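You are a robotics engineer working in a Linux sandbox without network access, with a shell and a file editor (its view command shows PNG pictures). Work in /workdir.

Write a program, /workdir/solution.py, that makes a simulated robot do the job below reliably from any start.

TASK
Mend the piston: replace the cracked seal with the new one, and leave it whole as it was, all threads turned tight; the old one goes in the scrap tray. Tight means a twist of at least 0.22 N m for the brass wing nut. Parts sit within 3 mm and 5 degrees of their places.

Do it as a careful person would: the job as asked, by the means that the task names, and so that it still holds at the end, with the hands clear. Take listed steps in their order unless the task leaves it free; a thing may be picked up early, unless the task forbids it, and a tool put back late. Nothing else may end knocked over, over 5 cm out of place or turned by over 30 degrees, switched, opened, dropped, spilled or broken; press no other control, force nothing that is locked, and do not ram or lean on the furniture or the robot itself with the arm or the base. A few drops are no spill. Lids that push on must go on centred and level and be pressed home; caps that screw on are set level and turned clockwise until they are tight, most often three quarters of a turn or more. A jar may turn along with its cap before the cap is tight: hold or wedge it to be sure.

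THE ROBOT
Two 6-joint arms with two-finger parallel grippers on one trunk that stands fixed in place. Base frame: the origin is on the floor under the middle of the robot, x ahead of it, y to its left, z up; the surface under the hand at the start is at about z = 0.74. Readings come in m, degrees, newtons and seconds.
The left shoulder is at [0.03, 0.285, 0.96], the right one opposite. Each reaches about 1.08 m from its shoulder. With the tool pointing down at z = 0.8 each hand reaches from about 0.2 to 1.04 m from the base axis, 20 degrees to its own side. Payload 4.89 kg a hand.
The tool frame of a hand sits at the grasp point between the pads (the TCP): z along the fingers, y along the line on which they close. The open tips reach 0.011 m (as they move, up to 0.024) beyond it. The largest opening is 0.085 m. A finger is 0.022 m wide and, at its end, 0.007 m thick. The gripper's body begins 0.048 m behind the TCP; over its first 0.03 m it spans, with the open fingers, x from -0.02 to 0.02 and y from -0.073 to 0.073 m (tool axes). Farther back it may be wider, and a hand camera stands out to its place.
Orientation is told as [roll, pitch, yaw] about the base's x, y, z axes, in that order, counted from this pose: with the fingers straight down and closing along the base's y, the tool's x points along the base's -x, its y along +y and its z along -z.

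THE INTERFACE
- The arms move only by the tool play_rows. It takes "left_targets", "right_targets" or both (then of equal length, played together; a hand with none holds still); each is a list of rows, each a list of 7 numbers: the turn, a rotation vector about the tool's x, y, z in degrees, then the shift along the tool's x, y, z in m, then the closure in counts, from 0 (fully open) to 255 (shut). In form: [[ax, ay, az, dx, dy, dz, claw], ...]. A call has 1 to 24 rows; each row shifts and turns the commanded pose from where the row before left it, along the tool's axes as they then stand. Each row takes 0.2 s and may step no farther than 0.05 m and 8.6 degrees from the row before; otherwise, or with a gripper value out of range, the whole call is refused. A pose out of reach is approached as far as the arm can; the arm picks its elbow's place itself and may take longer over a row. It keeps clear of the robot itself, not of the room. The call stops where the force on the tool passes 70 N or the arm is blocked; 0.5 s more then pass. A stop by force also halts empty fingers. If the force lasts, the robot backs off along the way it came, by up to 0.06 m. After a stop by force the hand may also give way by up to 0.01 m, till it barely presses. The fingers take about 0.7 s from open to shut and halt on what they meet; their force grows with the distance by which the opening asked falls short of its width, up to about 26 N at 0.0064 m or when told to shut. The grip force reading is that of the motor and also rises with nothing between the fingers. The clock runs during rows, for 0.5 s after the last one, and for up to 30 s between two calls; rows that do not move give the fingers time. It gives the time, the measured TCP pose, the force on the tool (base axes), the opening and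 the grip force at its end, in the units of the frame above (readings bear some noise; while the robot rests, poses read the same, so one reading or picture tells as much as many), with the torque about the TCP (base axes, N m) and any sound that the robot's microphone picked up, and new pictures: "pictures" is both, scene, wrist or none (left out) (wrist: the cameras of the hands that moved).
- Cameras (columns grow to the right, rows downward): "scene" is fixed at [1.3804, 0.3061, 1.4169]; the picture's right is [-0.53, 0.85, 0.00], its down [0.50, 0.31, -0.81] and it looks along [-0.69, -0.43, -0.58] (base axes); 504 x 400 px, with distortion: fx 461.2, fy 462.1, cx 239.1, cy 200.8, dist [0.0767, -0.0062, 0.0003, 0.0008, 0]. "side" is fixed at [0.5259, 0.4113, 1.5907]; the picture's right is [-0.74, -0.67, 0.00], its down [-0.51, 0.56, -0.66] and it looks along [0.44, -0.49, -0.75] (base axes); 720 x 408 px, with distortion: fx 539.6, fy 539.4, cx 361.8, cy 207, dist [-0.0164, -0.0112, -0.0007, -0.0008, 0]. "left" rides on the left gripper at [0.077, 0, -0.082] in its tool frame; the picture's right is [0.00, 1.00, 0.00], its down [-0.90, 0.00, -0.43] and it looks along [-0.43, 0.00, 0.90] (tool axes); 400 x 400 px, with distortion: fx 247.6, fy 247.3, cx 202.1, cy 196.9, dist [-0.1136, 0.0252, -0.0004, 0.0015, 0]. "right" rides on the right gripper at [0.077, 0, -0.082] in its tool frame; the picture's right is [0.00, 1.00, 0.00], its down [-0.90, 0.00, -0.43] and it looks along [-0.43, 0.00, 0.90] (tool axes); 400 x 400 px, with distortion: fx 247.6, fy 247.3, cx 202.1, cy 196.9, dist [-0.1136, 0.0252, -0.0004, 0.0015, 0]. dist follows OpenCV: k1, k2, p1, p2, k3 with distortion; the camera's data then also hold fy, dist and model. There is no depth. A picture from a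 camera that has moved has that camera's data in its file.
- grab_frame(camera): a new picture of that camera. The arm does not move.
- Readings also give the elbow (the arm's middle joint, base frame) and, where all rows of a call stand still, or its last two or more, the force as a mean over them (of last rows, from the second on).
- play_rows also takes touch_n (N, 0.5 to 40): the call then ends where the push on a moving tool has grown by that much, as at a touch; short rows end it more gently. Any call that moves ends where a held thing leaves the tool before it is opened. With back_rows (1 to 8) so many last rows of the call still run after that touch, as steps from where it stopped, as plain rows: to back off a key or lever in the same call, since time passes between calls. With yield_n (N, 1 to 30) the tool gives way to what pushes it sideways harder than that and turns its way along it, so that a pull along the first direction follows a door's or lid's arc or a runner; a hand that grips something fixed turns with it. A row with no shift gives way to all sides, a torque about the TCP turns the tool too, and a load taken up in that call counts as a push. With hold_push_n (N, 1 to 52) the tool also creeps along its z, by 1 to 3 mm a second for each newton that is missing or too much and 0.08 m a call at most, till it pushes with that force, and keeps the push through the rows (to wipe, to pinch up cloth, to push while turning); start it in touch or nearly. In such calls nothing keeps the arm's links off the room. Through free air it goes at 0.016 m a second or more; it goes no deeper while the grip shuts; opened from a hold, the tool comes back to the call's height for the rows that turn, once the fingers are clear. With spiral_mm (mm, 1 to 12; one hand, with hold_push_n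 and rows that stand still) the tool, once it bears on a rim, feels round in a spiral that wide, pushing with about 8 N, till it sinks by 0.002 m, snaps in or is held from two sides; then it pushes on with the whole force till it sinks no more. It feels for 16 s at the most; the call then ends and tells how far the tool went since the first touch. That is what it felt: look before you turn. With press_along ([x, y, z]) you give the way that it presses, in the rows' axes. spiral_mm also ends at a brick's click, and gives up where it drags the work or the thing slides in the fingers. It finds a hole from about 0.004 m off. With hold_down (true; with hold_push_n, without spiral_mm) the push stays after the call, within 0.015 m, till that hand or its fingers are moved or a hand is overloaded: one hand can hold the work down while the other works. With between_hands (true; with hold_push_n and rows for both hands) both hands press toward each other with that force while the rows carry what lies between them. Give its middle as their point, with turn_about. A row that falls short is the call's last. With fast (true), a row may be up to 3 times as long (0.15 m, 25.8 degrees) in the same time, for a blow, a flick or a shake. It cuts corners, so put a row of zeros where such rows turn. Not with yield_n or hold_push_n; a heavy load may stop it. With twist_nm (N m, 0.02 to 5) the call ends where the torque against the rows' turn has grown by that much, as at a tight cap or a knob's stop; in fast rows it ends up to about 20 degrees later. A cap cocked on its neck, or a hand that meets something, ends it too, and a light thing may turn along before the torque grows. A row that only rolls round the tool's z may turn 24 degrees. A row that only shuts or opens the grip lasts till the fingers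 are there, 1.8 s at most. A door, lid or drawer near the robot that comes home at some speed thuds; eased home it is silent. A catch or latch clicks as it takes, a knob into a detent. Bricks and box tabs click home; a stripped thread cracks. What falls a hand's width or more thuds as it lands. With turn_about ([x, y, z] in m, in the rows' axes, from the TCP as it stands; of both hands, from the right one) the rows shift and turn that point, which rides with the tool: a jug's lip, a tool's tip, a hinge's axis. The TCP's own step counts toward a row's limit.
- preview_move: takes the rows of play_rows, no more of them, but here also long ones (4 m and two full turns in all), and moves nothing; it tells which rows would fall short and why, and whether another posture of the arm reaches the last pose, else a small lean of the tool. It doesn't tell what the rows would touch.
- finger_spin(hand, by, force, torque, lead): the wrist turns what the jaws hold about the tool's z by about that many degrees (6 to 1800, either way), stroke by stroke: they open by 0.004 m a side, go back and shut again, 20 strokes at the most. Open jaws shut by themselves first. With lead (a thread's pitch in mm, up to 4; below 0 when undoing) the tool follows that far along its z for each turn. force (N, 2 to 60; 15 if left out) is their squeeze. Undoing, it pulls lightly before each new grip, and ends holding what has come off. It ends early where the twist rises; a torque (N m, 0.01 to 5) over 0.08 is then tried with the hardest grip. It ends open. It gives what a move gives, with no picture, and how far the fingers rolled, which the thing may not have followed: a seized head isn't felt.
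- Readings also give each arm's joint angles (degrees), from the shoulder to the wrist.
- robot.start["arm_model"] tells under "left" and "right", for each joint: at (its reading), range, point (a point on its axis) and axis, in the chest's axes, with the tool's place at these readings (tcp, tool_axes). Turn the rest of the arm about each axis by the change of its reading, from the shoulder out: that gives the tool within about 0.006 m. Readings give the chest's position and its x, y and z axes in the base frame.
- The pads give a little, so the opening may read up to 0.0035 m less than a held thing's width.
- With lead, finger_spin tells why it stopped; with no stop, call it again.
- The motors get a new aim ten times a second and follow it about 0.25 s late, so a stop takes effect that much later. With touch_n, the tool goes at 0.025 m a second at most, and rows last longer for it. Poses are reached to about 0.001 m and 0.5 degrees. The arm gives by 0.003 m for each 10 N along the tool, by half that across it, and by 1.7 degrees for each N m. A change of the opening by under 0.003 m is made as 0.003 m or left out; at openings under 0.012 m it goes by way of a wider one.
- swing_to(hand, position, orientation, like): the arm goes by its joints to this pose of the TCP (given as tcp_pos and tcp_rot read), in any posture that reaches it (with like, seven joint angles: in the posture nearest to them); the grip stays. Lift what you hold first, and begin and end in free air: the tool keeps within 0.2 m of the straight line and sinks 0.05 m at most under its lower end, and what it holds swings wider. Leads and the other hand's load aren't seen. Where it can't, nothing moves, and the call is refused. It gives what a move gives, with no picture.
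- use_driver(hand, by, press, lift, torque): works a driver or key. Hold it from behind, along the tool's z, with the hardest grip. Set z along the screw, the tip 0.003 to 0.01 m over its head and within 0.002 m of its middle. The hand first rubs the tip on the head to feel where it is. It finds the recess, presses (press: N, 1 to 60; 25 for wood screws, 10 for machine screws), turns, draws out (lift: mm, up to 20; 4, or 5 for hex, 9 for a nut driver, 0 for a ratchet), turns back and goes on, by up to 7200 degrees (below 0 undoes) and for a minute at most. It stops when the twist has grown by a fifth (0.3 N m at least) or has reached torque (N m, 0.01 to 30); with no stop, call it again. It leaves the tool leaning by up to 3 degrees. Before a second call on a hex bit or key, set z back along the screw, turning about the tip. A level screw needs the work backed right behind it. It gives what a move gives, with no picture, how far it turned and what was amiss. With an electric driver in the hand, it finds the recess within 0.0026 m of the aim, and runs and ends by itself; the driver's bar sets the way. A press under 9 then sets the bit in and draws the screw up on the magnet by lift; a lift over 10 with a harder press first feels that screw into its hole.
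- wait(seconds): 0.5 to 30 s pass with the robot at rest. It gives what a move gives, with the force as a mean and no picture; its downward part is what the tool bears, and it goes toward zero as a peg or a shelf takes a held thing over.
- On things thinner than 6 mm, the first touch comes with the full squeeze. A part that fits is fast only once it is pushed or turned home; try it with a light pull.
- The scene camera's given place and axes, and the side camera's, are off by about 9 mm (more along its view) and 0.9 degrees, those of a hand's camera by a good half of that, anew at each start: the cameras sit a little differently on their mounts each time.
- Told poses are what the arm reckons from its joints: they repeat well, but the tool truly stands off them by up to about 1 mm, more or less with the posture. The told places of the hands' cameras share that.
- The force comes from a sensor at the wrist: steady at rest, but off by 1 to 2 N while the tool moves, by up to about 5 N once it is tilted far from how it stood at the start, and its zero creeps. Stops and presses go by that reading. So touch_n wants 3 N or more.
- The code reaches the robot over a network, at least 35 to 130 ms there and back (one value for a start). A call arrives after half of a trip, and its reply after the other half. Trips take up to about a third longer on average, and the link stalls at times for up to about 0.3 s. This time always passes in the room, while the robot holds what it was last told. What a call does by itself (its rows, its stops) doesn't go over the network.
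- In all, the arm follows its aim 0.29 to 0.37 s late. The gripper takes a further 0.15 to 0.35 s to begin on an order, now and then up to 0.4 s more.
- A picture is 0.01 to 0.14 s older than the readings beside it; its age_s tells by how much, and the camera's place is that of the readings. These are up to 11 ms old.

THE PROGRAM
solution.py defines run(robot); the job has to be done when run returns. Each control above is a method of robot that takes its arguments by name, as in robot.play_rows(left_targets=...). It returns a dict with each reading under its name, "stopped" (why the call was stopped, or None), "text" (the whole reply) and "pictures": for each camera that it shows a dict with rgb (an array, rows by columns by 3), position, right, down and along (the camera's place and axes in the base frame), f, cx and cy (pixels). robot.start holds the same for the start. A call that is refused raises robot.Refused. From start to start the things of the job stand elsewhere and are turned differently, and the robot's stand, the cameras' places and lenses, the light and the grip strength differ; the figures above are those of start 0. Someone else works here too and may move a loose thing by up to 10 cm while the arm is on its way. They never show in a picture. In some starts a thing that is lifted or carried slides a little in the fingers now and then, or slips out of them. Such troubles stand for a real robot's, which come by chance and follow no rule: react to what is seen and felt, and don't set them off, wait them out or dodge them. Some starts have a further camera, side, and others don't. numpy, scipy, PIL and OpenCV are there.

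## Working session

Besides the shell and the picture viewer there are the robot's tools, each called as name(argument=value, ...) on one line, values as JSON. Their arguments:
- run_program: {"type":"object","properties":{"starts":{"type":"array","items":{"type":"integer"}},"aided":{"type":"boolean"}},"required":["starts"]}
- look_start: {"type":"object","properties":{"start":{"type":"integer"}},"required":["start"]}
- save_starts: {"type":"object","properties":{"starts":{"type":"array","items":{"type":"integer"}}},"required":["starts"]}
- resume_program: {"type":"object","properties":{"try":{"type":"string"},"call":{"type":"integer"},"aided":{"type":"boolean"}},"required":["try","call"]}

Start 0 reads:
time_s: 0.0
left_tcp_pos: [0.5323, 0.1757, 1.1408]
left_tcp_rot: [0.0, 0.0, 0.0]
left_ft_force: [0.0, 0.0, 0.0]
left_moment: [0.0, 0.0, 0.0]
left_gripper_width: 0.0851
left_finger_force: 0.0
left_joint angles: [12.7, 3.0, 0.0, 87.2, 90.2, 90.0, 12.7]
left_elbow: [0.0802, 0.408, 1.384]
right_tcp_pos: [0.5066, -0.2389, 1.107]
right_tcp_rot: [0.1, 0.0, -0.1]
right_ft_force: [0.0, 0.0, 0.0]
right_moment: [0.0, 0.0, 0.0]
right_gripper_width: 0.0851
right_finger_force: 0.0
right_joint angles: [5.9, -3.7, 0.0, 98.9, 95.2, 89.9, 6.0]
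right_elbow: [0.0319, -0.4161, 1.3838]
chest position: [0.0003, 0.0001, 0.9601]
chest axes: [[1.0, -0.0002, 0.0], [0.0002, 1.0, 0.0], [0.0, 0.0, 1.0]]
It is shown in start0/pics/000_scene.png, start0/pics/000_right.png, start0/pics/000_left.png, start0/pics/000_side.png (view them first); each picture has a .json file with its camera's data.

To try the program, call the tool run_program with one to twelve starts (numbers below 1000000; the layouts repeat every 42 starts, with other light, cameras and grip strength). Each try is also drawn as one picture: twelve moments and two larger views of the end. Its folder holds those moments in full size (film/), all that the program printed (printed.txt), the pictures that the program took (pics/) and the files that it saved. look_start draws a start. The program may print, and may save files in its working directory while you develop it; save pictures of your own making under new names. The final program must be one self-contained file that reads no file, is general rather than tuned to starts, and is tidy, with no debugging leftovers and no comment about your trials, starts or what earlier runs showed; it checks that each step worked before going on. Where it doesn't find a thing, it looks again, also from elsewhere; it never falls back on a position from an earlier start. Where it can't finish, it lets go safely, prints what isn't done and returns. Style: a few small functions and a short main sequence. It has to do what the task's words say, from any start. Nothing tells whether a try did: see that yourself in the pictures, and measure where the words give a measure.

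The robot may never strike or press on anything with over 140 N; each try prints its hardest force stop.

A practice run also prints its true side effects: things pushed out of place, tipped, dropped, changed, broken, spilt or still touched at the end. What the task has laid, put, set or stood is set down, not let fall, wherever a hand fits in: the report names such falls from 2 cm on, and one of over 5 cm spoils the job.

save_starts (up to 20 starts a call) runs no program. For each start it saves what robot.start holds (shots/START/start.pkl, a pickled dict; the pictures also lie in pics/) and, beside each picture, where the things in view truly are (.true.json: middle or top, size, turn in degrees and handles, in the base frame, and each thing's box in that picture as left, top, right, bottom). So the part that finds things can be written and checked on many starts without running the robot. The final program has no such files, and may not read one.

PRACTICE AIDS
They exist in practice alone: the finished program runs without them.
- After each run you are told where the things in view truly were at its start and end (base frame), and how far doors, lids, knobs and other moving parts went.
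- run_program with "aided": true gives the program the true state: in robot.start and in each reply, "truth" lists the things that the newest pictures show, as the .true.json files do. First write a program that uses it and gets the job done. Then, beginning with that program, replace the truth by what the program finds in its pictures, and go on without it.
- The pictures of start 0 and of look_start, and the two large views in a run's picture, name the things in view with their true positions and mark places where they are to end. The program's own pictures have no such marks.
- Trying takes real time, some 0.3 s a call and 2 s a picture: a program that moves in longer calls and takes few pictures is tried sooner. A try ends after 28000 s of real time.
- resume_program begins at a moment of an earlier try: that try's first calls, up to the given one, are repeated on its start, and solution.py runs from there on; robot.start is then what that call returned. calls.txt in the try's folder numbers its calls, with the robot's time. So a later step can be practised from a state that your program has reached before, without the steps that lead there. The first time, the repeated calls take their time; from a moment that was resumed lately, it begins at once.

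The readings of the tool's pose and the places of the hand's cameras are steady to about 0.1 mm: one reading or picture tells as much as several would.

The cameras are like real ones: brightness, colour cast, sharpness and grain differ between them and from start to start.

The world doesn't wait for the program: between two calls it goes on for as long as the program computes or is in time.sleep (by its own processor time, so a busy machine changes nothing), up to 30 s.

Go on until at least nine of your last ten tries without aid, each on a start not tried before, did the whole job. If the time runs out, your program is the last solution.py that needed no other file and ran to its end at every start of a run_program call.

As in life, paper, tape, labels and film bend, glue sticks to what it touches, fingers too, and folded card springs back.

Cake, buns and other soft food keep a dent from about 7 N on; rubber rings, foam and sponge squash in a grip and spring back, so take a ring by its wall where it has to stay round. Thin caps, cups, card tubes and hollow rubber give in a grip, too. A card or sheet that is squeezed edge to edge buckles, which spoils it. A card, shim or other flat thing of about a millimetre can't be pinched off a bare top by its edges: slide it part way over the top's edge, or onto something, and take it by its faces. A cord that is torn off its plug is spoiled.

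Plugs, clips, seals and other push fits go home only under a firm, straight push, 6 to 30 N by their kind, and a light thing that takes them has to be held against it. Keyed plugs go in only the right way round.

```bash
cd /workdir && ls -laR . | head -50 && cat start0/pics/*.json
```

```text
.:
total 16
drwxr-xr-x  4 agent agent 4096 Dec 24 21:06 .
drwxr-xr-x 22 root  root  4096 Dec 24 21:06 ..
drwxr-xr-x  2 agent agent 4096 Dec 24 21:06 pics
drwxr-xr-x  3 agent agent 4096 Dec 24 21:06 start0

./pics:
total 8
drwxr-xr-x 2 agent agent 4096 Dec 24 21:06 .
drwxr-xr-x 4 agent agent 4096 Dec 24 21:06 ..

./start0:
total 12
drwxr-xr-x 3 agent agent 4096 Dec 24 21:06 .
drwxr-xr-x 4 agent agent 4096 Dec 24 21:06 ..
drwxr-xr-x 2 agent agent 4096 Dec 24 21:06 pics

./start0/pics:
total 1232
drwxr-xr-x 2 agent agent   4096 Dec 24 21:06 .
drwxr-xr-x 3 agent agent   4096 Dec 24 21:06 ..
-rw-r--r-- 1 agent agent    276 Jan  1  1970 000_left.json
-rw-r--r-- 1 agent agent 233568 Jan  1  1970 000_left.png
-rw-r--r-- 1 agent agent    277 Jan  1  1970 000_right.json
-rw-r--r-- 1 agent agent 248592 Jan  1  1970 000_right.png
-rw-r--r-- 1 agent agent    276 Jan  1  1970 000_scene.json
-rw-r--r-- 1 agent agent 282134 Jan  1  1970 000_scene.png
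-rw-r--r-- 1 agent agent    279 Jan  1  1970 000_side.json
-rw-r--r-- 1 agent agent 463460 Jan  1  1970 000_side.png
{"position": [0.4549, 0.1758, 1.2225], "right": [-0.0004, 1.0, -0.0017], "down": [0.9019, 0.0011, 0.4319], "along": [0.4319, -0.0014, -0.9019], "f": 247.6, "cx": 202.1, "cy": 196.9, "fy": 247.3, "dist": [-0.1136, 0.0252, -0.0004, 0.0015, 0], "model": "radial", "age_s": 0.044}{"position": [0.4294, -0.2393, 1.1886], "right": [0.0013, 1.0, -0.0003], "down": [0.9014, -0.0009, 0.4329], "along": [0.4329, -0.0008, -0.9014], "f": 247.6, "cx": 202.1, "cy": 196.9, "fy": 247.3, "dist": [-0.1136, 0.0252, -0.0004, 0.0015, 0], "model": "radial", "age_s": 0.038}{"position": [1.3804, 0.3061, 1.4169], "right": [-0.5277, 0.8494, 0.0], "down": [0.4967, 0.3086, -0.8112], "along": [-0.6891, -0.4281, -0.5847], "f": 461.2, "cx": 239.1, "cy": 200.8, "fy": 462.1, "dist": [0.0767, -0.0062, 0.0003, 0.0008, 0], "model": "radial", "age_s": 0.037}{"position": [0.5259, 0.4113, 1.5907], "right": [-0.7392, -0.6735, 0.0], "down": [-0.5074, 0.5569, -0.6575], "along": [0.4428, -0.486, -0.7534], "f": 539.6, "cx": 361.8, "cy": 207.0, "fy": 539.4, "dist": [-0.0164, -0.0112, -0.0007, -0.0008, 0], "model": "radial", "age_s": 0.022}
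```

View /workdir/start0/pics/000_scene.png

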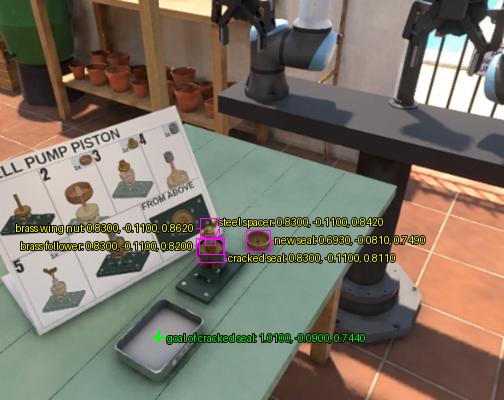

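View /workdir/start0/pics/000_right.png

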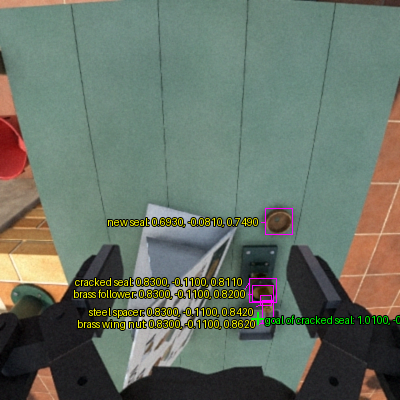

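View /workdir/start0/pics/000_left.png

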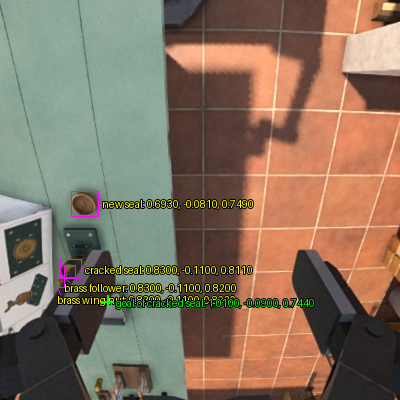

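View /workdir/start0/pics/000_side.png

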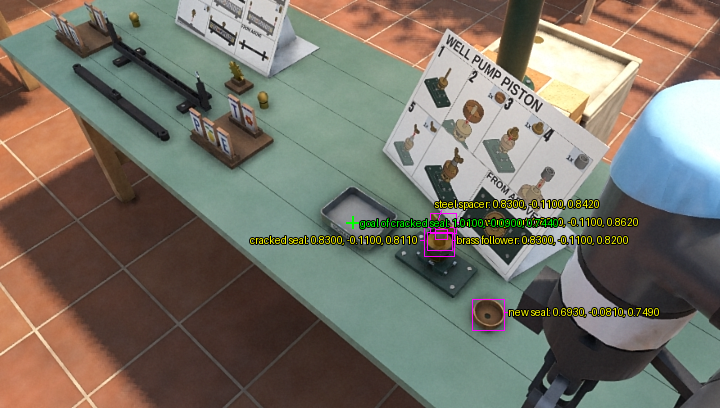

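save_starts(starts=[0,1,2,3,4,5,6,7,8,9,10,11,12,13,14,15,16,17,18,19])

```text
shots/0: start.pkl, pics/000_scene.true.json, pics/000_right.true.json, pics/000_left.true.json, pics/000_side.true.json
shots/1: start.pkl, pics/000_scene.true.json, pics/000_right.true.json, pics/000_left.true.json, pics/000_side.true.json
shots/2: start.pkl, pics/000_scene.true.json, pics/000_right.true.json, pics/000_left.true.json, pics/000_side.true.json
shots/3: start.pkl, pics/000_scene.true.json, pics/000_right.true.json, pics/000_left.true.json, pics/000_side.true.json
shots/4: start.pkl, pics/000_scene.true.json, pics/000_right.true.json, pics/000_left.true.json, pics/000_side.true.json
shots/5: start.pkl, pics/000_scene.true.json, pics/000_right.true.json, pics/000_left.true.json, pics/000_side.true.json
shots/6: start.pkl, pics/000_scene.true.json, pics/000_right.true.json, pics/000_left.true.json, pics/000_side.true.json
shots/7: start.pkl, pics/000_scene.true.json, pics/000_right.true.json, pics/000_left.true.json, pics/000_side.true.json
shots/8: start.pkl, pics/000_scene.true.json, pics/000_right.true.json, pics/000_left.true.json, pics/000_side.true.json
shots/9: start.pkl, pics/000_scene.true.json, pics/000_right.true.json, pics/000_left.true.json, pics/000_side.true.json
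shots/10: start.pkl, pics/000_scene.true.json, pics/000_right.true.json, pics/000_left.true.json, pics/000_side.true.json
shots/11: start.pkl, pics/000_scene.true.json, pics/000_right.true.json, pics/000_left.true.json, pics/000_side.true.json
shots/12: start.pkl, pics/000_scene.true.json, pics/000_right.true.json, pics/000_left.true.json, pics/000_side.true.json
shots/13: start.pkl, pics/000_scene.true.json, pics/000_right.true.json, pics/000_left.true.json, pics/000_side.true.json
shots/14: start.pkl, pics/000_scene.true.json, pics/000_right.true.json, pics/000_left.true.json, pics/000_side.true.json
shots/15: start.pkl, pics/000_scene.true.json, pics/000_right.true.json, pics/000_left.true.json, pics/000_side.true.json
shots/16: start.pkl, pics/000_scene.true.json, pics/000_right.true.json, pics/000_left.true.json, pics/000_side.true.json
shots/17: start.pkl, pics/000_scene.true.json, pics/000_right.true.json, pics/000_left.true.json, pics/000_side.true.json
shots/18: start.pkl, pics/000_scene.true.json, pics/000_right.true.json, pics/000_left.true.json, pics/000_side.true.json
shots/19: start.pkl, pics/000_scene.true.json, pics/000_right.true.json, pics/000_left.true.json, pics/000_side.true.json
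```

```bash
cd /workdir && nproc && free -g && python3 -c "import cv2, numpy, scipy, sys; print(cv2.__version__, numpy.__version__, scipy.__version__, sys.version)"; pip list 2>/dev/null | head -50
```

```text
2
               total        used        free      shared  buff/cache   available
Mem:               3           0           3           0           0           3
Swap:              0           0           0
4.12.0 2.3.5 1.16.1 3.13.15 (main, Aug  5 2026, 12:25:43) [GCC 15.3.0]
```

save_starts(starts=[20,21,22,23,24,25,26,27,28,29,30,31,32,33,34,35,36,37,38,39])

```text
shots/20: start.pkl, pics/000_scene.true.json, pics/000_right.true.json, pics/000_left.true.json, pics/000_side.true.json
shots/21: start.pkl, pics/000_scene.true.json, pics/000_right.true.json, pics/000_left.true.json, pics/000_side.true.json
shots/22: start.pkl, pics/000_scene.true.json, pics/000_right.true.json, pics/000_left.true.json, pics/000_side.true.json
shots/23: start.pkl, pics/000_scene.true.json, pics/000_right.true.json, pics/000_left.true.json, pics/000_side.true.json
shots/24: start.pkl, pics/000_scene.true.json, pics/000_right.true.json, pics/000_left.true.json, pics/000_side.true.json
shots/25: start.pkl, pics/000_scene.true.json, pics/000_right.true.json, pics/000_left.true.json, pics/000_side.true.json
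shots/26: start.pkl, pics/000_scene.true.json, pics/000_right.true.json, pics/000_left.true.json, pics/000_side.true.json
shots/27: start.pkl, pics/000_scene.true.json, pics/000_right.true.json, pics/000_left.true.json, pics/000_side.true.json
shots/28: start.pkl, pics/000_scene.true.json, pics/000_right.true.json, pics/000_left.true.json, pics/000_side.true.json
shots/29: start.pkl, pics/000_scene.true.json, pics/000_right.true.json, pics/000_left.true.json, pics/000_side.true.json
shots/30: start.pkl, pics/000_scene.true.json, pics/000_right.true.json, pics/000_left.true.json, pics/000_side.true.json
shots/31: start.pkl, pics/000_scene.true.json, pics/000_right.true.json, pics/000_left.true.json, pics/000_side.true.json
shots/32: start.pkl, pics/000_scene.true.json, pics/000_right.true.json, pics/000_left.true.json, pics/000_side.true.json
shots/33: start.pkl, pics/000_scene.true.json, pics/000_right.true.json, pics/000_left.true.json, pics/000_side.true.json
shots/34: start.pkl, pics/000_scene.true.json, pics/000_right.true.json, pics/000_left.true.json, pics/000_side.true.json
shots/35: start.pkl, pics/000_scene.true.json, pics/000_right.true.json, pics/000_left.true.json, pics/000_side.true.json
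shots/36: start.pkl, pics/000_scene.true.json, pics/000_right.true.json, pics/000_left.true.json, pics/000_side.true.json
shots/37: start.pkl, pics/000_scene.true.json, pics/000_right.true.json, pics/000_left.true.json, pics/000_side.true.json
shots/38: start.pkl, pics/000_scene.true.json, pics/000_right.true.json, pics/000_left.true.json, pics/000_side.true.json
shots/39: start.pkl, pics/000_scene.true.json, pics/000_right.true.json, pics/000_left.true.json, pics/000_side.true.json
```

```bash
cd /workdir && ls shots/0 shots/0/pics && cat shots/0/pics/000_scene.true.json && python3 -c "
import pickle
s=pickle.load(open('shots/0/start.pkl','rb'))
for k,v in s.items():
    if k=='pictures':
        for c,p in v.items(): print(c,{a:(b.shape if hasattr(b,'shape') and b.size>10 else b) for a,b in p.items()})
    else: print(k,':',v)
"
```

```text
shots/0:
pics
start.pkl

shots/0/pics:
000_left.json
000_left.png
000_left.true.json
000_right.json
000_right.png
000_right.true.json
000_scene.json
000_scene.png
000_scene.true.json
000_side.json
000_side.png
000_side.true.json
{"time_s": 0.0, "things": [{"name": "new seal", "centre": [0.693, -0.081, 0.749], "size": [0.054, 0.054, 0.018], "yaw": -89.0, "tilt": 0, "foot_top_z": [0.74, 0.758], "box": [246, 230, 270, 251]}, {"name": "brass follower", "centre": [0.83, -0.11, 0.82], "size": [0.046, 0.046, 0.028], "yaw": 180.0, "tilt": 0, "foot_top_z": [0.806, 0.834], "box": [199, 239, 223, 254]}, {"name": "steel spacer", "centre": [0.83, -0.11, 0.842], "size": [0.021, 0.021, 0.016], "yaw": 180.0, "tilt": 0, "foot_top_z": [0.834, 0.85], "box": [205, 235, 215, 245]}, {"name": "brass wing nut", "centre": [0.83, -0.11, 0.862], "size": [0.052, 0.02, 0.025], "yaw": 180.0, "tilt": 0, "foot_top_z": [0.85, 0.875], "box": [200, 218, 219, 238]},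 {"name": "cracked seal", "centre": [0.83, -0.11, 0.811], "size": [0.054, 0.054, 0.018], "yaw": 180.0, "tilt": 0, "foot_top_z": [0.802, 0.82], "box": [196, 238, 224, 262]}, {"name": "scrap", "top": [1.01, -0.09, 0.744], "size": [0.124, 0.094], "yaw": 180.0}]}stopped : None
text : time_s: 0.0
left_tcp_pos: [0.5323, 0.1757, 1.1408]
left_tcp_rot: [0.0, 0.0, 0.0]
left_ft_force: [0.0, 0.0, 0.0]
left_moment: [0.0, 0.0, 0.0]
left_gripper_width: 0.0851
left_finger_force: 0.0
left_joint angles: [12.7, 3.0, 0.0, 87.2, 90.2, 90.0, 12.7]
left_elbow: [0.0802, 0.408, 1.384]
right_tcp_pos: [0.5066, -0.2389, 1.107]
right_tcp_rot: [0.1, 0.0, -0.1]
right_ft_force: [0.0, 0.0, 0.0]
right_moment: [0.0, 0.0, 0.0]
right_gripper_width: 0.0851
right_finger_force: 0.0
right_joint angles: [5.9, -3.7, 0.0, 98.9, 95.2, 89.9, 6.0]
right_elbow: [0.0319, -0.4161, 1.3838]
chest position: [0.0003, 0.0001, 0.9601]
chest axes: [[1.0, -0.0002, 0.0], [0.0002, 1.0, 0.0], [0.0, 0.0, 1.0]]
time_s : 0.0
left_tcp_pos : [0.5323, 0.1757, 1.1408]
left_tcp_rot : [0.0, 0.0, 0.0]
left_ft_force : [0.0, 0.0, 0.0]
left_moment : [0.0, 0.0, 0.0]
left_gripper_width : 0.0851
left_finger_force : 0.0
left_joint angles : [12.7, 3.0, 0.0, 87.2, 90.2, 90.0, 12.7]
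left_elbow : [0.0802, 0.408, 1.384]
right_tcp_pos : [0.5066, -0.2389, 1.107]
right_tcp_rot : [0.1, 0.0, -0.1]
right_ft_force : [0.0, 0.0, 0.0]
right_moment : [0.0, 0.0, 0.0]
right_gripper_width : 0.0851
right_finger_force : 0.0
right_joint angles : [5.9, -3.7, 0.0, 98.9, 95.2, 89.9, 6.0]
right_elbow : [0.0319, -0.4161, 1.3838]
chest position : [0.0003, 0.0001, 0.9601]
chest axes : [[1.0, -0.0002, 0.0], [0.0002, 1.0, 0.0], [0.0, 0.0, 1.0]]
scene {'position': array([1.3804, 0.3061, 1.4169]), 'right': array([-0.5277,  0.8494,  0.    ]), 'down': array([ 0.4967,  0.3086, -0.8112]), 'along': array([-0.6891, -0.4281, -0.5847]), 'f': 461.2, 'cx': 239.1, 'cy': 200.8, 'fy': 462.1, 'dist': array([ 0.0767, -0.0062,  0.0003,  0.0008,  0.    ]), 'model': 'radial', 'age_s': 0.037, 'rgb': (400, 504, 3)}
right {'position': array([ 0.4294, -0.2393,  1.1886]), 'right': array([ 1.3e-03,  1.0e+00, -3.0e-04]), 'down': array([ 9.014e-01, -9.000e-04,  4.329e-01]), 'along': array([ 4.329e-01, -8.000e-04, -9.014e-01]), 'f': 247.6, 'cx': 202.1, 'cy': 196.9, 'fy': 247.3, 'dist': array([-0.1136,  0.0252, -0.0004,  0.0015,  0.    ]), 'model': 'radial', 'age_s': 0.038, 'rgb': (400, 400, 3)}
left {'position': array([0.4549, 0.1758, 1.2225]), 'right': array([-4.0e-04,  1.0e+00, -1.7e-03]), 'down': array([0.9019, 0.0011, 0.4319]), 'along': array([ 0.4319, -0.0014, -0.9019]), 'f': 247.6, 'cx': 202.1, 'cy': 196.9, 'fy': 247.3, 'dist': array([-0.1136,  0.0252, -0.0004,  0.0015,  0.    ]), 'model': 'radial', 'age_s': 0.044, 'rgb': (400, 400, 3)}
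side {'position': array([0.5259, 0.4113, 1.5907]), 'right': array([-0.7392, -0.6735,  0.    ]), 'down': array([-0.5074,  0.5569, -0.6575]), 'along': array([ 0.4428, -0.486 , -0.7534]), 'f': 539.6, 'cx': 361.8, 'cy': 207.0, 'fy': 539.4, 'dist': array([-0.0164, -0.0112, -0.0007, -0.0008,  0.    ]), 'model': 'radial', 'age_s': 0.022, 'rgb': (408, 720, 3)}
arm_model : {'left': {'at': [12.73, 3.03, 0.0, 87.18, 90.19, 90.0, 12.72], 'range': [[-170.0, 170.0], [-95.0, 112.0], [0.0, 0.0], [2.0, 164.0], [-66.0, 273.0], [-170.0, 170.0], [-175.0, 175.0]], 'point': [[0.06, 0.42, 0.0], [0.0296, 0.2854, 0.0], [0.0296, 0.2854, 0.0], [0.0804, 0.4082, 0.4244], [0.4627, 0.3218, 0.423], [0.4347, 0.1979, 0.423], [0.5322, 0.1759, 0.3229]], 'axis': [[0.0, 0.0, -1.0], [0.2204, 0.9754, 0.0], [0.0, 0.0, 0.0], [0.2204, 0.9754, 0.0], [-0.2204, -0.9754, 0.0], [0.9754, -0.2204, -0.0003], [0.0003, -0.0001, 1.0]], 'slides': [False, False, False, False, False, False, False], 'tcp': [0.5322, 0.1759, 0.1809], 'tool_axes': [[-1.0, 0.0002, 0.0003], [0.0002, 1.0, 0.0001], [-0.0003, 0.0001, -1.0]]}, 'right': {'at': [5.9, -3.73, 0.0, 98.89, 95.21, 89.93, 6.02], 'range': [[-170.0, 170.0], [-95.0, 112.0], [0.0, 0.0], [2.0, 164.0], [-66.0, 273.0], [-170.0, 170.0], [-175.0, 175.0]], 'point': [[0.06, -0.42, 0.0], [0.0458, -0.2827, 0.0], [0.0458, -0.2827, 0.0], [0.0318, -0.4159, 0.4241], [0.4201, -0.3757, 0.3889], [0.4071, -0.2494, 0.3889], [0.5066, -0.239, 0.289]], 'axis': [[0.0, 0.0, 1.0], [-0.1028, 0.9947, 0.0], [0.0, 0.0, 0.0], [-0.1028, 0.9947, 0.0], [0.1028, -0.9947, 0.0], [-0.9947, -0.1028, -0.0009], [0.0008, 0.0014, -1.0]], 'slides': [False, False, False, False, False, False, False], 'tcp': [0.5067, -0.2388, 0.1469], 'tool_axes': [[-1.0, 0.0021, -0.0008], [0.0021, 1.0, 0.0014], [0.0008, 0.0014, -1.0]]}}
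```

save_starts(starts=[40,41,42,43,44,45,46,47])

```text
shots/40: start.pkl, pics/000_scene.true.json, pics/000_right.true.json, pics/000_left.true.json, pics/000_side.true.json
shots/41: start.pkl, pics/000_scene.true.json, pics/000_right.true.json, pics/000_left.true.json, pics/000_side.true.json
shots/42: start.pkl, pics/000_scene.true.json, pics/000_right.true.json, pics/000_left.true.json, pics/000_side.true.json
shots/43: start.pkl, pics/000_scene.true.json, pics/000_right.true.json, pics/000_left.true.json, pics/000_side.true.json
shots/44: start.pkl, pics/000_scene.true.json, pics/000_right.true.json, pics/000_left.true.json, pics/000_side.true.json
shots/45: start.pkl, pics/000_scene.true.json, pics/000_right.true.json, pics/000_left.true.json, pics/000_side.true.json
shots/46: start.pkl, pics/000_scene.true.json, pics/000_right.true.json, pics/000_left.true.json, pics/000_side.true.json
shots/47: start.pkl, pics/000_scene.true.json, pics/000_right.true.json, pics/000_left.true.json, pics/000_side.true.json
```

```bash
cd /workdir && cat > tools_list.py <<'E'
import pickle, json, glob, os
for i in sorted(int(d) for d in os.listdir('shots')):
    s=pickle.load(open(f'shots/{i}/start.pkl','rb'))
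    th={}
    for f in glob.glob(f'shots/{i}/pics/*.true.json'):
        for t in json.load(open(f))['things']: th[t['name']]=t
    g=lambda n:(th[n].get('centre') or th[n].get('top')) if n in th else None
    print(i,[c for c in ('scene','side','left','right') if c in s], 'L',s['left_tcp_pos'],'R',s['right_tcp_pos'])
    for n in th: print('     ',n,g(n),th[n]['size'],th[n]['yaw'],th[n].get('foot_top_z'))
E
python3 tools_list.py | head -150
```

```text
0 [] L [0.5323, 0.1757, 1.1408] R [0.5066, -0.2389, 1.107]
      new seal [0.693, -0.081, 0.749] [0.054, 0.054, 0.018] -89.0 [0.74, 0.758]
      brass follower [0.83, -0.11, 0.82] [0.046, 0.046, 0.028] 180.0 [0.806, 0.834]
      steel spacer [0.83, -0.11, 0.842] [0.021, 0.021, 0.016] 180.0 [0.834, 0.85]
      brass wing nut [0.83, -0.11, 0.862] [0.052, 0.02, 0.025] 180.0 [0.85, 0.875]
      cracked seal [0.83, -0.11, 0.811] [0.054, 0.054, 0.018] 180.0 [0.802, 0.82]
      scrap [1.01, -0.09, 0.744] [0.124, 0.094] 180.0 None
1 [] L [0.5271, 0.1899, 1.0642] R [0.4832, -0.2837, 1.1302]
      new seal [0.612, -0.125, 0.749] [0.054, 0.054, 0.018] -14.0 [0.74, 0.758]
      brass follower [0.78, -0.06, 0.82] [0.046, 0.046, 0.028] 180.0 [0.806, 0.834]
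      steel spacer [0.78, -0.06, 0.842] [0.021, 0.021, 0.016] 180.0 [0.834, 0.85]
      brass wing nut [0.78, -0.06, 0.862] [0.052, 0.02, 0.025] 180.0 [0.85, 0.875]
      cracked seal [0.78, -0.06, 0.811] [0.054, 0.054, 0.018] 180.0 [0.802, 0.82]
      scrap [0.96, -0.04, 0.744] [0.124, 0.094] 180.0 None
2 [] L [0.5136, 0.3084, 1.0889] R [0.529, -0.186, 1.1434]
      new seal [0.636, 0.022, 0.749] [0.054, 0.054, 0.018] -148.0 [0.74, 0.758]
      brass follower [0.78, 0.04, 0.82] [0.046, 0.046, 0.028] -180.0 [0.806, 0.834]
      steel spacer [0.78, 0.04, 0.842] [0.021, 0.021, 0.016] -180.0 [0.834, 0.85]
      brass wing nut [0.78, 0.04, 0.862] [0.052, 0.02, 0.025] -180.0 [0.85, 0.875]
      cracked seal [0.78, 0.04, 0.811] [0.054, 0.054, 0.018] 180.0 [0.802, 0.82]
      scrap [0.96, 0.06, 0.744] [0.124, 0.094] 180.0 None
3 [] L [0.5431, 0.1373, 1.1031] R [0.5763, -0.3116, 1.0634]
      new seal [0.748, -0.13, 0.749] [0.054, 0.054, 0.018] 2.0 [0.74, 0.758]
      brass follower [0.83, -0.06, 0.82] [0.046, 0.046, 0.028] 180.0 [0.806, 0.834]
      steel spacer [0.83, -0.06, 0.842] [0.021, 0.021, 0.016] 180.0 [0.834, 0.85]
      brass wing nut [0.83, -0.06, 0.862] [0.052, 0.02, 0.025] 180.0 [0.85, 0.875]
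      cracked seal [0.83, -0.06, 0.811] [0.054, 0.054, 0.018] 180.0 [0.802, 0.82]
      scrap [1.01, -0.04, 0.744] [0.124, 0.094] 180.0 None
      piston leaflet [0.878, -0.349, 0.873] [0.42, 0.193, 0.265] 160.0 [0.74, 1.005]
4 [] L [0.5646, 0.2924, 1.0621] R [0.5669, -0.2487, 1.0905]
      new seal [0.808, 0.087, 0.749] [0.054, 0.054, 0.018] 16.0 [0.74, 0.758]
      brass follower [0.78, -0.01, 0.82] [0.046, 0.046, 0.028] 180.0 [0.806, 0.834]
      steel spacer [0.78, -0.01, 0.842] [0.021, 0.021, 0.016] 180.0 [0.834, 0.85]
      brass wing nut [0.78, -0.01, 0.862] [0.052, 0.02, 0.025] 180.0 [0.85, 0.875]
      cracked seal [0.78, -0.01, 0.811] [0.054, 0.054, 0.018] 180.0 [0.802, 0.82]
      scrap [0.96, 0.01, 0.744] [0.124, 0.094] 180.0 None
      piston leaflet [0.91, -0.29, 0.873] [0.42, 0.193, 0.265] -174.0 [0.74, 1.005]
5 [] L [0.6705, 0.2633, 1.0659] R [0.6567, -0.294, 1.0748]
      new seal [0.839, 0.095, 0.749] [0.054, 0.054, 0.018] 172.0 [0.74, 0.758]
      brass follower [0.78, -0.01, 0.82] [0.046, 0.046, 0.028] 180.0 [0.806, 0.834]
      steel spacer [0.78, -0.01, 0.842] [0.021, 0.021, 0.016] 180.0 [0.834, 0.85]
      brass wing nut [0.78, -0.01, 0.862] [0.052, 0.02, 0.025] 180.0 [0.85, 0.875]
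      cracked seal [0.78, -0.01, 0.811] [0.054, 0.054, 0.018] 180.0 [0.802, 0.82]
      scrap [0.96, 0.01, 0.744] [0.124, 0.094] 180.0 None
      piston leaflet [0.67, -0.191, 0.873] [0.42, 0.193, 0.265] -173.0 [0.74, 1.005]
6 [] L [0.5374, 0.1576, 1.0715] R [0.5824, -0.2337, 1.091]
      new seal [0.693, -0.085, 0.749] [0.054, 0.054, 0.018] -87.0 [0.74, 0.758]
      brass follower [0.78, -0.01, 0.82] [0.046, 0.046, 0.028] 180.0 [0.806, 0.834]
      steel spacer [0.78, -0.01, 0.842] [0.021, 0.021, 0.016] 180.0 [0.834, 0.85]
      brass wing nut [0.78, -0.01, 0.862] [0.052, 0.02, 0.025] 180.0 [0.85, 0.875]
      cracked seal [0.78, -0.01, 0.811] [0.054, 0.054, 0.018] 180.0 [0.802, 0.82]
      scrap [0.96, 0.01, 0.744] [0.124, 0.094] 180.0 None
      piston leaflet [0.859, -0.272, 0.873] [0.42, 0.193, 0.265] -180.0 [0.74, 1.005]
7 [] L [0.5517, 0.0996, 1.1294] R [0.6083, -0.3012, 1.1303]
      new seal [0.581, -0.119, 0.749] [0.054, 0.054, 0.018] 131.0 [0.74, 0.758]
      brass follower [0.78, -0.11, 0.82] [0.046, 0.046, 0.028] 180.0 [0.806, 0.834]
      steel spacer [0.78, -0.11, 0.842] [0.021, 0.021, 0.016] 180.0 [0.834, 0.85]
      brass wing nut [0.78, -0.11, 0.862] [0.052, 0.02, 0.025] 180.0 [0.85, 0.875]
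      cracked seal [0.78, -0.11, 0.811] [0.054, 0.054, 0.018] 180.0 [0.802, 0.82]
      scrap [0.96, -0.09, 0.744] [0.124, 0.094] 180.0 None
      piston leaflet [0.791, -0.315, 0.873] [0.42, 0.193, 0.265] 178.0 [0.74, 1.005]
8 [] L [0.5239, 0.1996, 1.1008] R [0.5627, -0.3051, 1.1331]
      new seal [0.748, 0.018, 0.749] [0.054, 0.054, 0.018] -178.0 [0.74, 0.758]
      brass follower [0.78, -0.11, 0.82] [0.046, 0.046, 0.028] 180.0 [0.806, 0.834]
      steel spacer [0.78, -0.11, 0.842] [0.021, 0.021, 0.016] 180.0 [0.834, 0.85]
      brass wing nut [0.78, -0.11, 0.862] [0.052, 0.02, 0.025] 180.0 [0.85, 0.875]
      cracked seal [0.78, -0.11, 0.811] [0.054, 0.054, 0.018] 180.0 [0.802, 0.82]
      scrap [0.96, -0.09, 0.744] [0.124, 0.094] 180.0 None
      piston leaflet [0.852, -0.282, 0.873] [0.42, 0.193, 0.265] 173.0 [0.74, 1.005]
9 [] L [0.5472, 0.122, 1.0895] R [0.5857, -0.3354, 1.1286]
      new seal [0.682, -0.036, 0.749] [0.054, 0.054, 0.018] 154.0 [0.74, 0.758]
      brass follower [0.78, -0.16, 0.82] [0.046, 0.046, 0.028] 180.0 [0.806, 0.834]
      steel spacer [0.78, -0.16, 0.842] [0.021, 0.021, 0.016] 180.0 [0.834, 0.85]
      brass wing nut [0.78, -0.16, 0.862] [0.052, 0.02, 0.025] 180.0 [0.85, 0.875]
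      cracked seal [0.78, -0.16, 0.811] [0.054, 0.054, 0.018] 180.0 [0.802, 0.82]
      scrap [0.96, -0.14, 0.744] [0.124, 0.094] 180.0 None
      piston leaflet [0.719, -0.355, 0.873] [0.42, 0.193, 0.265] 174.0 [0.74, 1.005]
10 [] L [0.5204, 0.2083, 1.1492] R [0.6241, -0.1557, 1.0625]
      new seal [0.617, 0.114, 0.749] [0.054, 0.054, 0.018] -70.0 [0.74, 0.758]
      brass follower [0.78, 0.04, 0.82] [0.046, 0.046, 0.028] 180.0 [0.806, 0.834]
      steel spacer [0.78, 0.04, 0.842] [0.021, 0.021, 0.016] 180.0 [0.834, 0.85]
      brass wing nut [0.78, 0.04, 0.862] [0.052, 0.02, 0.025] 180.0 [0.85, 0.875]
      cracked seal [0.78, 0.04, 0.811] [0.054, 0.054, 0.018] 180.0 [0.802, 0.82]
      scrap [0.96, 0.06, 0.744] [0.124, 0.094] 180.0 None
      piston leaflet [0.835, -0.127, 0.873] [0.42, 0.193, 0.265] 177.0 [0.74, 1.005]
11 [] L [0.6211, 0.1887, 1.0932] R [0.5099, -0.2317, 1.1412]
      new seal [0.681, 0.082, 0.749] [0.054, 0.054, 0.018] -163.0 [0.74, 0.758]
      brass follower [0.78, -0.06, 0.82] [0.046, 0.046, 0.028] 180.0 [0.806, 0.834]
      steel spacer [0.78, -0.06, 0.842] [0.021, 0.021, 0.016] 180.0 [0.834, 0.85]
      brass wing nut [0.78, -0.06, 0.862] [0.052, 0.02, 0.025] 180.0 [0.85, 0.875]
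      cracked seal [0.78, -0.06, 0.811] [0.054, 0.054, 0.018] 180.0 [0.802, 0.82]
      scrap [0.96, -0.04, 0.744] [0.124, 0.094] 180.0 None
      piston leaflet [0.705, -0.319, 0.873] [0.42, 0.193, 0.265] -166.0 [0.74, 1.005]
12 [] L [0.5331, 0.1723, 1.0647] R [0.491, -0.2703, 1.0878]
      new seal [0.627, -0.009, 0.749] [0.054, 0.054, 0.018] -118.0 [0.74, 0.758]
      brass follower [0.78, -0.11, 0.82] [0.046, 0.046, 0.028] 180.0 [0.806, 0.834]
      steel spacer [0.78, -0.11, 0.842] [0.021, 0.021, 0.016] 180.0 [0.834, 0.85]
      brass wing nut [0.78, -0.11, 0.862] [0.052, 0.02, 0.025] 180.0 [0.85, 0.875]
      cracked seal [0.78, -0.11, 0.811] [0.054, 0.054, 0.018] 180.0 [0.802, 0.82]
      scrap [0.96, -0.09, 0.744] [0.124, 0.094] 180.0 None
      piston leaflet [0.813, -0.372, 0.873] [0.42, 0.193, 0.265] -163.0 [0.74, 1.005]
13 [] L [0.5684, 0.2164, 1.065] R [0.5783, -0.3124, 1.1307]
      new seal [0.612, -0.011, 0.749] [0.054, 0.054, 0.018] -123.0 [0.74, 0.758]
      brass follower [0.78, -0.06, 0.82] [0.046, 0.046, 0.028] 180.0 [0.806, 0.834]
      steel spacer [0.78, -0.06, 0.842] [0.021, 0.021, 0.016] 180.0 [0.834, 0.85]
      brass wing nut [0.78, -0.06, 0.862] [0.052, 0.02, 0.025] 180.0 [0.85, 0.875]
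      cracked seal [0.78, -0.06, 0.811] [0.054, 0.054, 0.018] 180.0 [0.802, 0.82]
      scrap [0.96, -0.04, 0.744] [0.124, 0.094] 180.0 None
      piston leaflet [0.704, -0.318, 0.873] [0.42, 0.193, 0.265] -179.0 [0.74, 1.005]
14 [] L [0.5382, 0.3414, 1.1371] R [0.5685, -0.2374, 1.0793]
      new seal [0.763, 0.181, 0.749] [0.054, 0.054, 0.018] -148.0 [0.74, 0.758]
      brass follower [0.78, 0.04, 0.82] [0.046, 0.046, 0.028] 180.0 [0.806, 0.834]
      steel spacer [0.78, 0.04, 0.842] [0.021, 0.021, 0.016] 180.0 [0.834, 0.85]
      brass wing nut [0.78, 0.04, 0.862] [0.052, 0.02, 0.025] 180.0 [0.85, 0.875]
      cracked seal [0.78, 0.04, 0.811] [0.054, 0.054, 0.018] 180.0 [0.802, 0.82]
      scrap [0.96, 0.06, 0.744] [0.124, 0.094] 180.0 None
      piston leaflet [0.894, -0.212, 0.873] [0.42, 0.193, 0.265] -166.0 [0.74, 1.005]
15 [] L [0.5329, 0.1736, 1.1519] R [0.6354, -0.2594, 1.0597]
      new seal [0.615, 0.022, 0.749] [0.054, 0.054, 0.018] -5.0 [0.74, 0.758]
      brass follower [0.78, -0.06, 0.82] [0.046, 0.046, 0.028] 180.0 [0.806, 0.834]
      steel spacer [0.78, -0.06, 0.842] [0.021, 0.021, 0.016] 180.0 [0.834, 0.85]
      brass wing nut [0.78, -0.06, 0.862] [0.052, 0.02, 0.025] 180.0 [0.85, 0.875]
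      cracked seal [0.78, -0.06, 0.811] [0.054, 0.054, 0.018] 180.0 [0.802, 0.82]
      scrap [0.96, -0.04, 0.744] [0.124, 0.094] 180.0 None
      piston leaflet [0.814, -0.255, 0.873] [0.42, 0.193, 0.265] 173.0 [0.74, 1.005]
16 [] L [0.5759, 0.1855, 1.1307] R [0.4985, -0.2569, 1.1149]
      new seal [0.72, 0.034, 0.749] [0.054, 0.054, 0.018] 58.0 [0.74, 0.758]
      brass follower [0.78, -0.06, 0.82] [0.046, 0.046, 0.028] 180.0 [0.806, 0.834]
      steel spacer [0.78, -0.06, 0.842] [0.021, 0.021, 0.016] 180.0 [0.834, 0.85]
      brass wing nut [0.78, -0.06, 0.862] [0.052, 0.02, 0.025] 180.0 [0.85, 0.875]
      cracked seal [0.78, -0.06, 0.811] [0.054, 0.054, 0.018] 180.0 [0.802, 0.82]
      scrap [0.96, -0.04, 0.744] [0.124, 0.094] 180.0 None
      piston leaflet [0.662, -0.313, 0.873] [0.42, 0.193, 0.265] -166.0 [0.74, 1.005]
17 [] L [0.5839, 0.1395, 1.0734] R [0.6014, -0.364, 1.1587]
      new seal [0.678, -0.077, 0.749] [0.054, 0.054, 0.018] 121.0 [0.74, 0.758]
      brass follower [0.83, -0.11, 0.82] [0.046, 0.046, 0.028] 180.0 [0.806, 0.834]
      steel spacer [0.83, -0.11, 0.842] [0.021, 0.021, 0.016] 180.0 [0.834, 0.85]
      brass wing nut [0.83, -0.11, 0.862] [0.052, 0.02, 0.025] 180.0 [0.85, 0.875]
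      cracked seal [0.83, -0.11, 0.811] [0.054, 0.054, 0.018] 180.0 [0.802, 0.82]
      scrap [1.01, -0.09, 0.744] [0.124, 0.094] 180.0 None
18 [] L [0.5299, 0.1809, 1.1256] R [0.5925, -0.3753, 1.1577]
      new seal [0.7, 0.006, 0.749] [0.054, 0.054, 0.018] 64.0 [0.74, 0.758]
      brass follower [0.83, -0.11, 0.82] [0.046, 0.046, 0.028] 180.0 [0.806, 0.834]
      steel spacer [0.83, -0.11, 0.842] [0.021, 0.021, 0.016] 180.0 [0.834, 0.85]
      brass wing nut [0.83, -0.11, 0.862] [0.052, 0.02, 0.025] 180.0 [0.85, 0.875]
      cracked seal [0.83, -0.11, 0.811] [0.054, 0.054, 0.018] 180.0 [0.802, 0.82]
      scrap [1.01, -0.09, 0.744] [0.124, 0.094] 180.0 None
      piston leaflet [0.78, -0.346, 0.873] [0.42, 0.193, 0.265] -179.0 [0.74, 1.005]
19 [] L [0.5337, 0.1711, 1.0529] R [0.6672, -0.2914, 1.0696]
      new seal [0.583, -0.015, 0.749] [0.054, 0.054, 0.018] -89.0 [0.74, 0.758]Traceback (most recent call last):
  File "/workdir/tools_list.py", line 8, in <module>
    print(i,[c for c in ('scene','side','left','right') if c in s], 'L',s['left_tcp_pos'],'R',s['right_tcp_pos'])
    ~~~~~^^^^^^^^^^^^^^^^^^^^^^^^^^^^^^^^^^^^^^^^^^^^^^^^^^^^^^^^^^^^^^^^^^^^^^^^^^^^^^^^^^^^^^^^^^^^^^^^^^^^^^^^
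BrokenPipeError: [Errno 32] Broken pipe
```

```bash
cd /workdir && cat > tools_list.py <<'E'
import pickle, json, glob, os
for i in sorted(int(d) for d in os.listdir('shots')):
    s=pickle.load(open(f'shots/{i}/start.pkl','rb'))
    th={}
    for f in glob.glob(f'shots/{i}/pics/*.true.json'):
        for t in json.load(open(f))['things']: th[t['name']]=t
    g=lambda n:(th[n].get('centre') or th[n].get('top'))[:2] if n in th else None
    y=lambda n:th[n]['yaw'] if n in th else None
    print(i,'side' in s['pictures'], 'nut',g('brass wing nut'),y('brass wing nut'),'new',g('new seal'),'scrap',g('scrap'),y('scrap'),'leaf',g('piston leaflet'),y('piston leaflet'), [n for n in th if n not in ('new seal','brass follower','steel spacer','brass wing nut','cracked seal','scrap','piston leaflet')])
E
python3 tools_list.py
cat > mont.py <<'E'
import sys, cv2, numpy as np
def montage(ims, cols, out):
    h=max(i.shape[0] for i in ims); w=max(i.shape[1] for i in ims)
    rows=(len(ims)+cols-1)//cols
    M=np.zeros((rows*h,cols*w,3),np.uint8)
    for k,i in enumerate(ims):
        M[(k//cols)*h:(k//cols)*h+i.shape[0],(k%cols)*w:(k%cols)*w+i.shape[1]]=i
    cv2.imwrite(out,M)
if __name__=='__main__':
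    out=sys.argv[1]; cols=int(sys.argv[2]); sc=float(sys.argv[3])
    ims=[]
    for f in sys.argv[4:]:
        i=cv2.imread(f); i=cv2.resize(i,None,fx=sc,fy=sc,interpolation=cv2.INTER_CUBIC if sc>1 else cv2.INTER_AREA)
        cv2.putText(i,f[-28:],(2,12),0,0.4,(0,255,255),1); ims.append(i)
    montage(ims,cols,out)
E
mkdir -p v; python3 mont.py v/a.png 4 1 $(for i in 1 2 3 4 5 6 7 8 9 10 11 12; do echo shots/$i/pics/000_scene.png; done)
```

```text
0 True nut [0.83, -0.11] 180.0 new [0.693, -0.081] scrap [1.01, -0.09] 180.0 leaf None None []
1 True nut [0.78, -0.06] 180.0 new [0.612, -0.125] scrap [0.96, -0.04] 180.0 leaf None None []
2 True nut [0.78, 0.04] -180.0 new [0.636, 0.022] scrap [0.96, 0.06] 180.0 leaf None None []
3 True nut [0.83, -0.06] 180.0 new [0.748, -0.13] scrap [1.01, -0.04] 180.0 leaf [0.878, -0.349] 160.0 []
4 True nut [0.78, -0.01] 180.0 new [0.808, 0.087] scrap [0.96, 0.01] 180.0 leaf [0.91, -0.29] -174.0 []
5 True nut [0.78, -0.01] 180.0 new [0.839, 0.095] scrap [0.96, 0.01] 180.0 leaf [0.67, -0.191] -173.0 []
6 True nut [0.78, -0.01] 180.0 new [0.693, -0.085] scrap [0.96, 0.01] 180.0 leaf [0.859, -0.272] -180.0 []
7 True nut [0.78, -0.11] 180.0 new [0.581, -0.119] scrap [0.96, -0.09] 180.0 leaf [0.791, -0.315] 178.0 []
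8 True nut [0.78, -0.11] 180.0 new [0.748, 0.018] scrap [0.96, -0.09] 180.0 leaf [0.852, -0.282] 173.0 []
9 True nut [0.78, -0.16] 180.0 new [0.682, -0.036] scrap [0.96, -0.14] 180.0 leaf [0.719, -0.355] 174.0 []
10 True nut [0.78, 0.04] 180.0 new [0.617, 0.114] scrap [0.96, 0.06] 180.0 leaf [0.835, -0.127] 177.0 []
11 True nut [0.78, -0.06] 180.0 new [0.681, 0.082] scrap [0.96, -0.04] 180.0 leaf [0.705, -0.319] -166.0 []
12 True nut [0.78, -0.11] 180.0 new [0.627, -0.009] scrap [0.96, -0.09] 180.0 leaf [0.813, -0.372] -163.0 []
13 True nut [0.78, -0.06] 180.0 new [0.612, -0.011] scrap [0.96, -0.04] 180.0 leaf [0.704, -0.318] -179.0 []
14 True nut [0.78, 0.04] 180.0 new [0.763, 0.181] scrap [0.96, 0.06] 180.0 leaf [0.894, -0.212] -166.0 []
15 True nut [0.78, -0.06] 180.0 new [0.615, 0.022] scrap [0.96, -0.04] 180.0 leaf [0.814, -0.255] 173.0 []
16 True nut [0.78, -0.06] 180.0 new [0.72, 0.034] scrap [0.96, -0.04] 180.0 leaf [0.662, -0.313] -166.0 []
17 True nut [0.83, -0.11] 180.0 new [0.678, -0.077] scrap [1.01, -0.09] 180.0 leaf None None []
18 True nut [0.83, -0.11] 180.0 new [0.7, 0.006] scrap [1.01, -0.09] 180.0 leaf [0.78, -0.346] -179.0 []
19 True nut [0.78, -0.06] 180.0 new [0.583, -0.015] scrap [0.96, -0.04] 180.0 leaf [0.836, -0.323] 161.0 []
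20 True nut [0.78, -0.06] 180.0 new [0.626, -0.052] scrap [0.96, -0.04] 180.0 leaf [0.908, -0.278] 163.0 []
21 True nut [0.78, 0.04] 180.0 new [0.68, -0.034] scrap [0.96, 0.06] 180.0 leaf [0.863, -0.225] -178.0 []
22 True nut [0.83, -0.11] -180.0 new [0.605, -0.055] scrap [1.01, -0.09] 180.0 leaf None None []
23 True nut [0.78, -0.06] 180.0 new [0.72, 0.1] scrap [0.96, -0.04] 180.0 leaf [0.864, -0.279] -169.0 []
24 True nut [0.78, -0.01] -180.0 new [0.618, 0.003] scrap [0.96, 0.01] 180.0 leaf [0.802, -0.246] 175.0 []
25 True nut [0.78, 0.04] 180.0 new [0.725, -0.065] scrap [0.96, 0.06] 180.0 leaf [0.749, -0.258] -174.0 []
26 True nut [0.78, -0.06] 180.0 new [0.56, 0.068] scrap [0.96, -0.04] 180.0 leaf [0.801, -0.257] 167.0 []
27 True nut [0.78, 0.04] 180.0 new [0.562, -0.044] scrap [0.96, 0.06] 180.0 leaf [0.783, -0.215] -177.0 []
28 True nut [0.83, -0.06] 180.0 new [0.594, -0.076] scrap [1.01, -0.04] 180.0 leaf None None []
29 True nut [0.78, 0.04] -180.0 new [0.637, 0.129] scrap [0.96, 0.06] 180.0 leaf [0.788, -0.25] 179.0 []
30 True nut [0.78, 0.04] 180.0 new [0.625, 0.171] scrap [0.96, 0.06] 180.0 leaf [0.755, -0.166] -178.0 []
31 True nut [0.78, -0.01] -180.0 new [0.792, 0.088] scrap [0.96, 0.01] 180.0 leaf [0.799, -0.279] -178.0 []
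32 True nut [0.78, -0.11] -180.0 new [0.838, -0.197] scrap [0.96, -0.09] 180.0 leaf [0.77, -0.357] -180.0 []
33 True nut [0.83, -0.06] 180.0 new [0.718, 0.021] scrap [1.01, -0.04] 180.0 leaf [0.79, -0.357] -163.0 []
34 True nut [0.78, -0.06] 180.0 new [0.707, 0.051] scrap [0.96, -0.04] 180.0 leaf [0.671, -0.234] -173.0 []
35 True nut [0.78, 0.04] 180.0 new [0.608, 0.024] scrap [0.96, 0.06] 180.0 leaf [0.815, -0.251] -159.0 []
36 True nut [0.78, -0.06] 180.0 new [0.625, -0.033] scrap [0.96, -0.04] 180.0 leaf [0.762, -0.313] -175.0 []
37 True nut [0.78, -0.06] 180.0 new [0.712, 0.033] scrap [0.96, -0.04] 180.0 leaf [0.758, -0.334] -171.0 []
38 True nut [0.78, 0.04] 180.0 new [0.568, 0.027] scrap [0.96, 0.06] 180.0 leaf [0.856, -0.144] -171.0 []
39 True nut [0.78, -0.11] 180.0 new [0.634, -0.073] scrap [0.96, -0.09] 180.0 leaf [0.718, -0.317] -171.0 []
40 True nut [0.78, 0.04] 180.0 new [0.837, -0.056] scrap [0.96, 0.06] 180.0 leaf None None []
41 True nut [0.78, -0.06] 180.0 new [0.593, 0.005] scrap [0.96, -0.04] 180.0 leaf [0.837, -0.328] -178.0 []
42 True nut [0.83, -0.11] -180.0 new [0.693, -0.08] scrap [1.01, -0.09] 180.0 leaf None None []
43 True nut [0.78, -0.06] 180.0 new [0.612, -0.125] scrap [0.96, -0.04] 180.0 leaf [0.901, -0.342] 168.0 []
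44 True nut [0.78, 0.04] -180.0 new [0.636, 0.022] scrap [0.96, 0.06] 180.0 leaf None None []
45 True nut [0.83, -0.06] 180.0 new [0.748, -0.13] scrap [1.01, -0.04] 180.0 leaf [0.878, -0.349] 160.0 []
46 True nut [0.78, -0.01] 180.0 new [0.808, 0.087] scrap [0.96, 0.01] 180.0 leaf [0.91, -0.29] -174.0 []
47 True nut [0.78, -0.01] 180.0 new [0.839, 0.095] scrap [0.96, 0.01] 180.0 leaf [0.67, -0.191] -173.0 []
```

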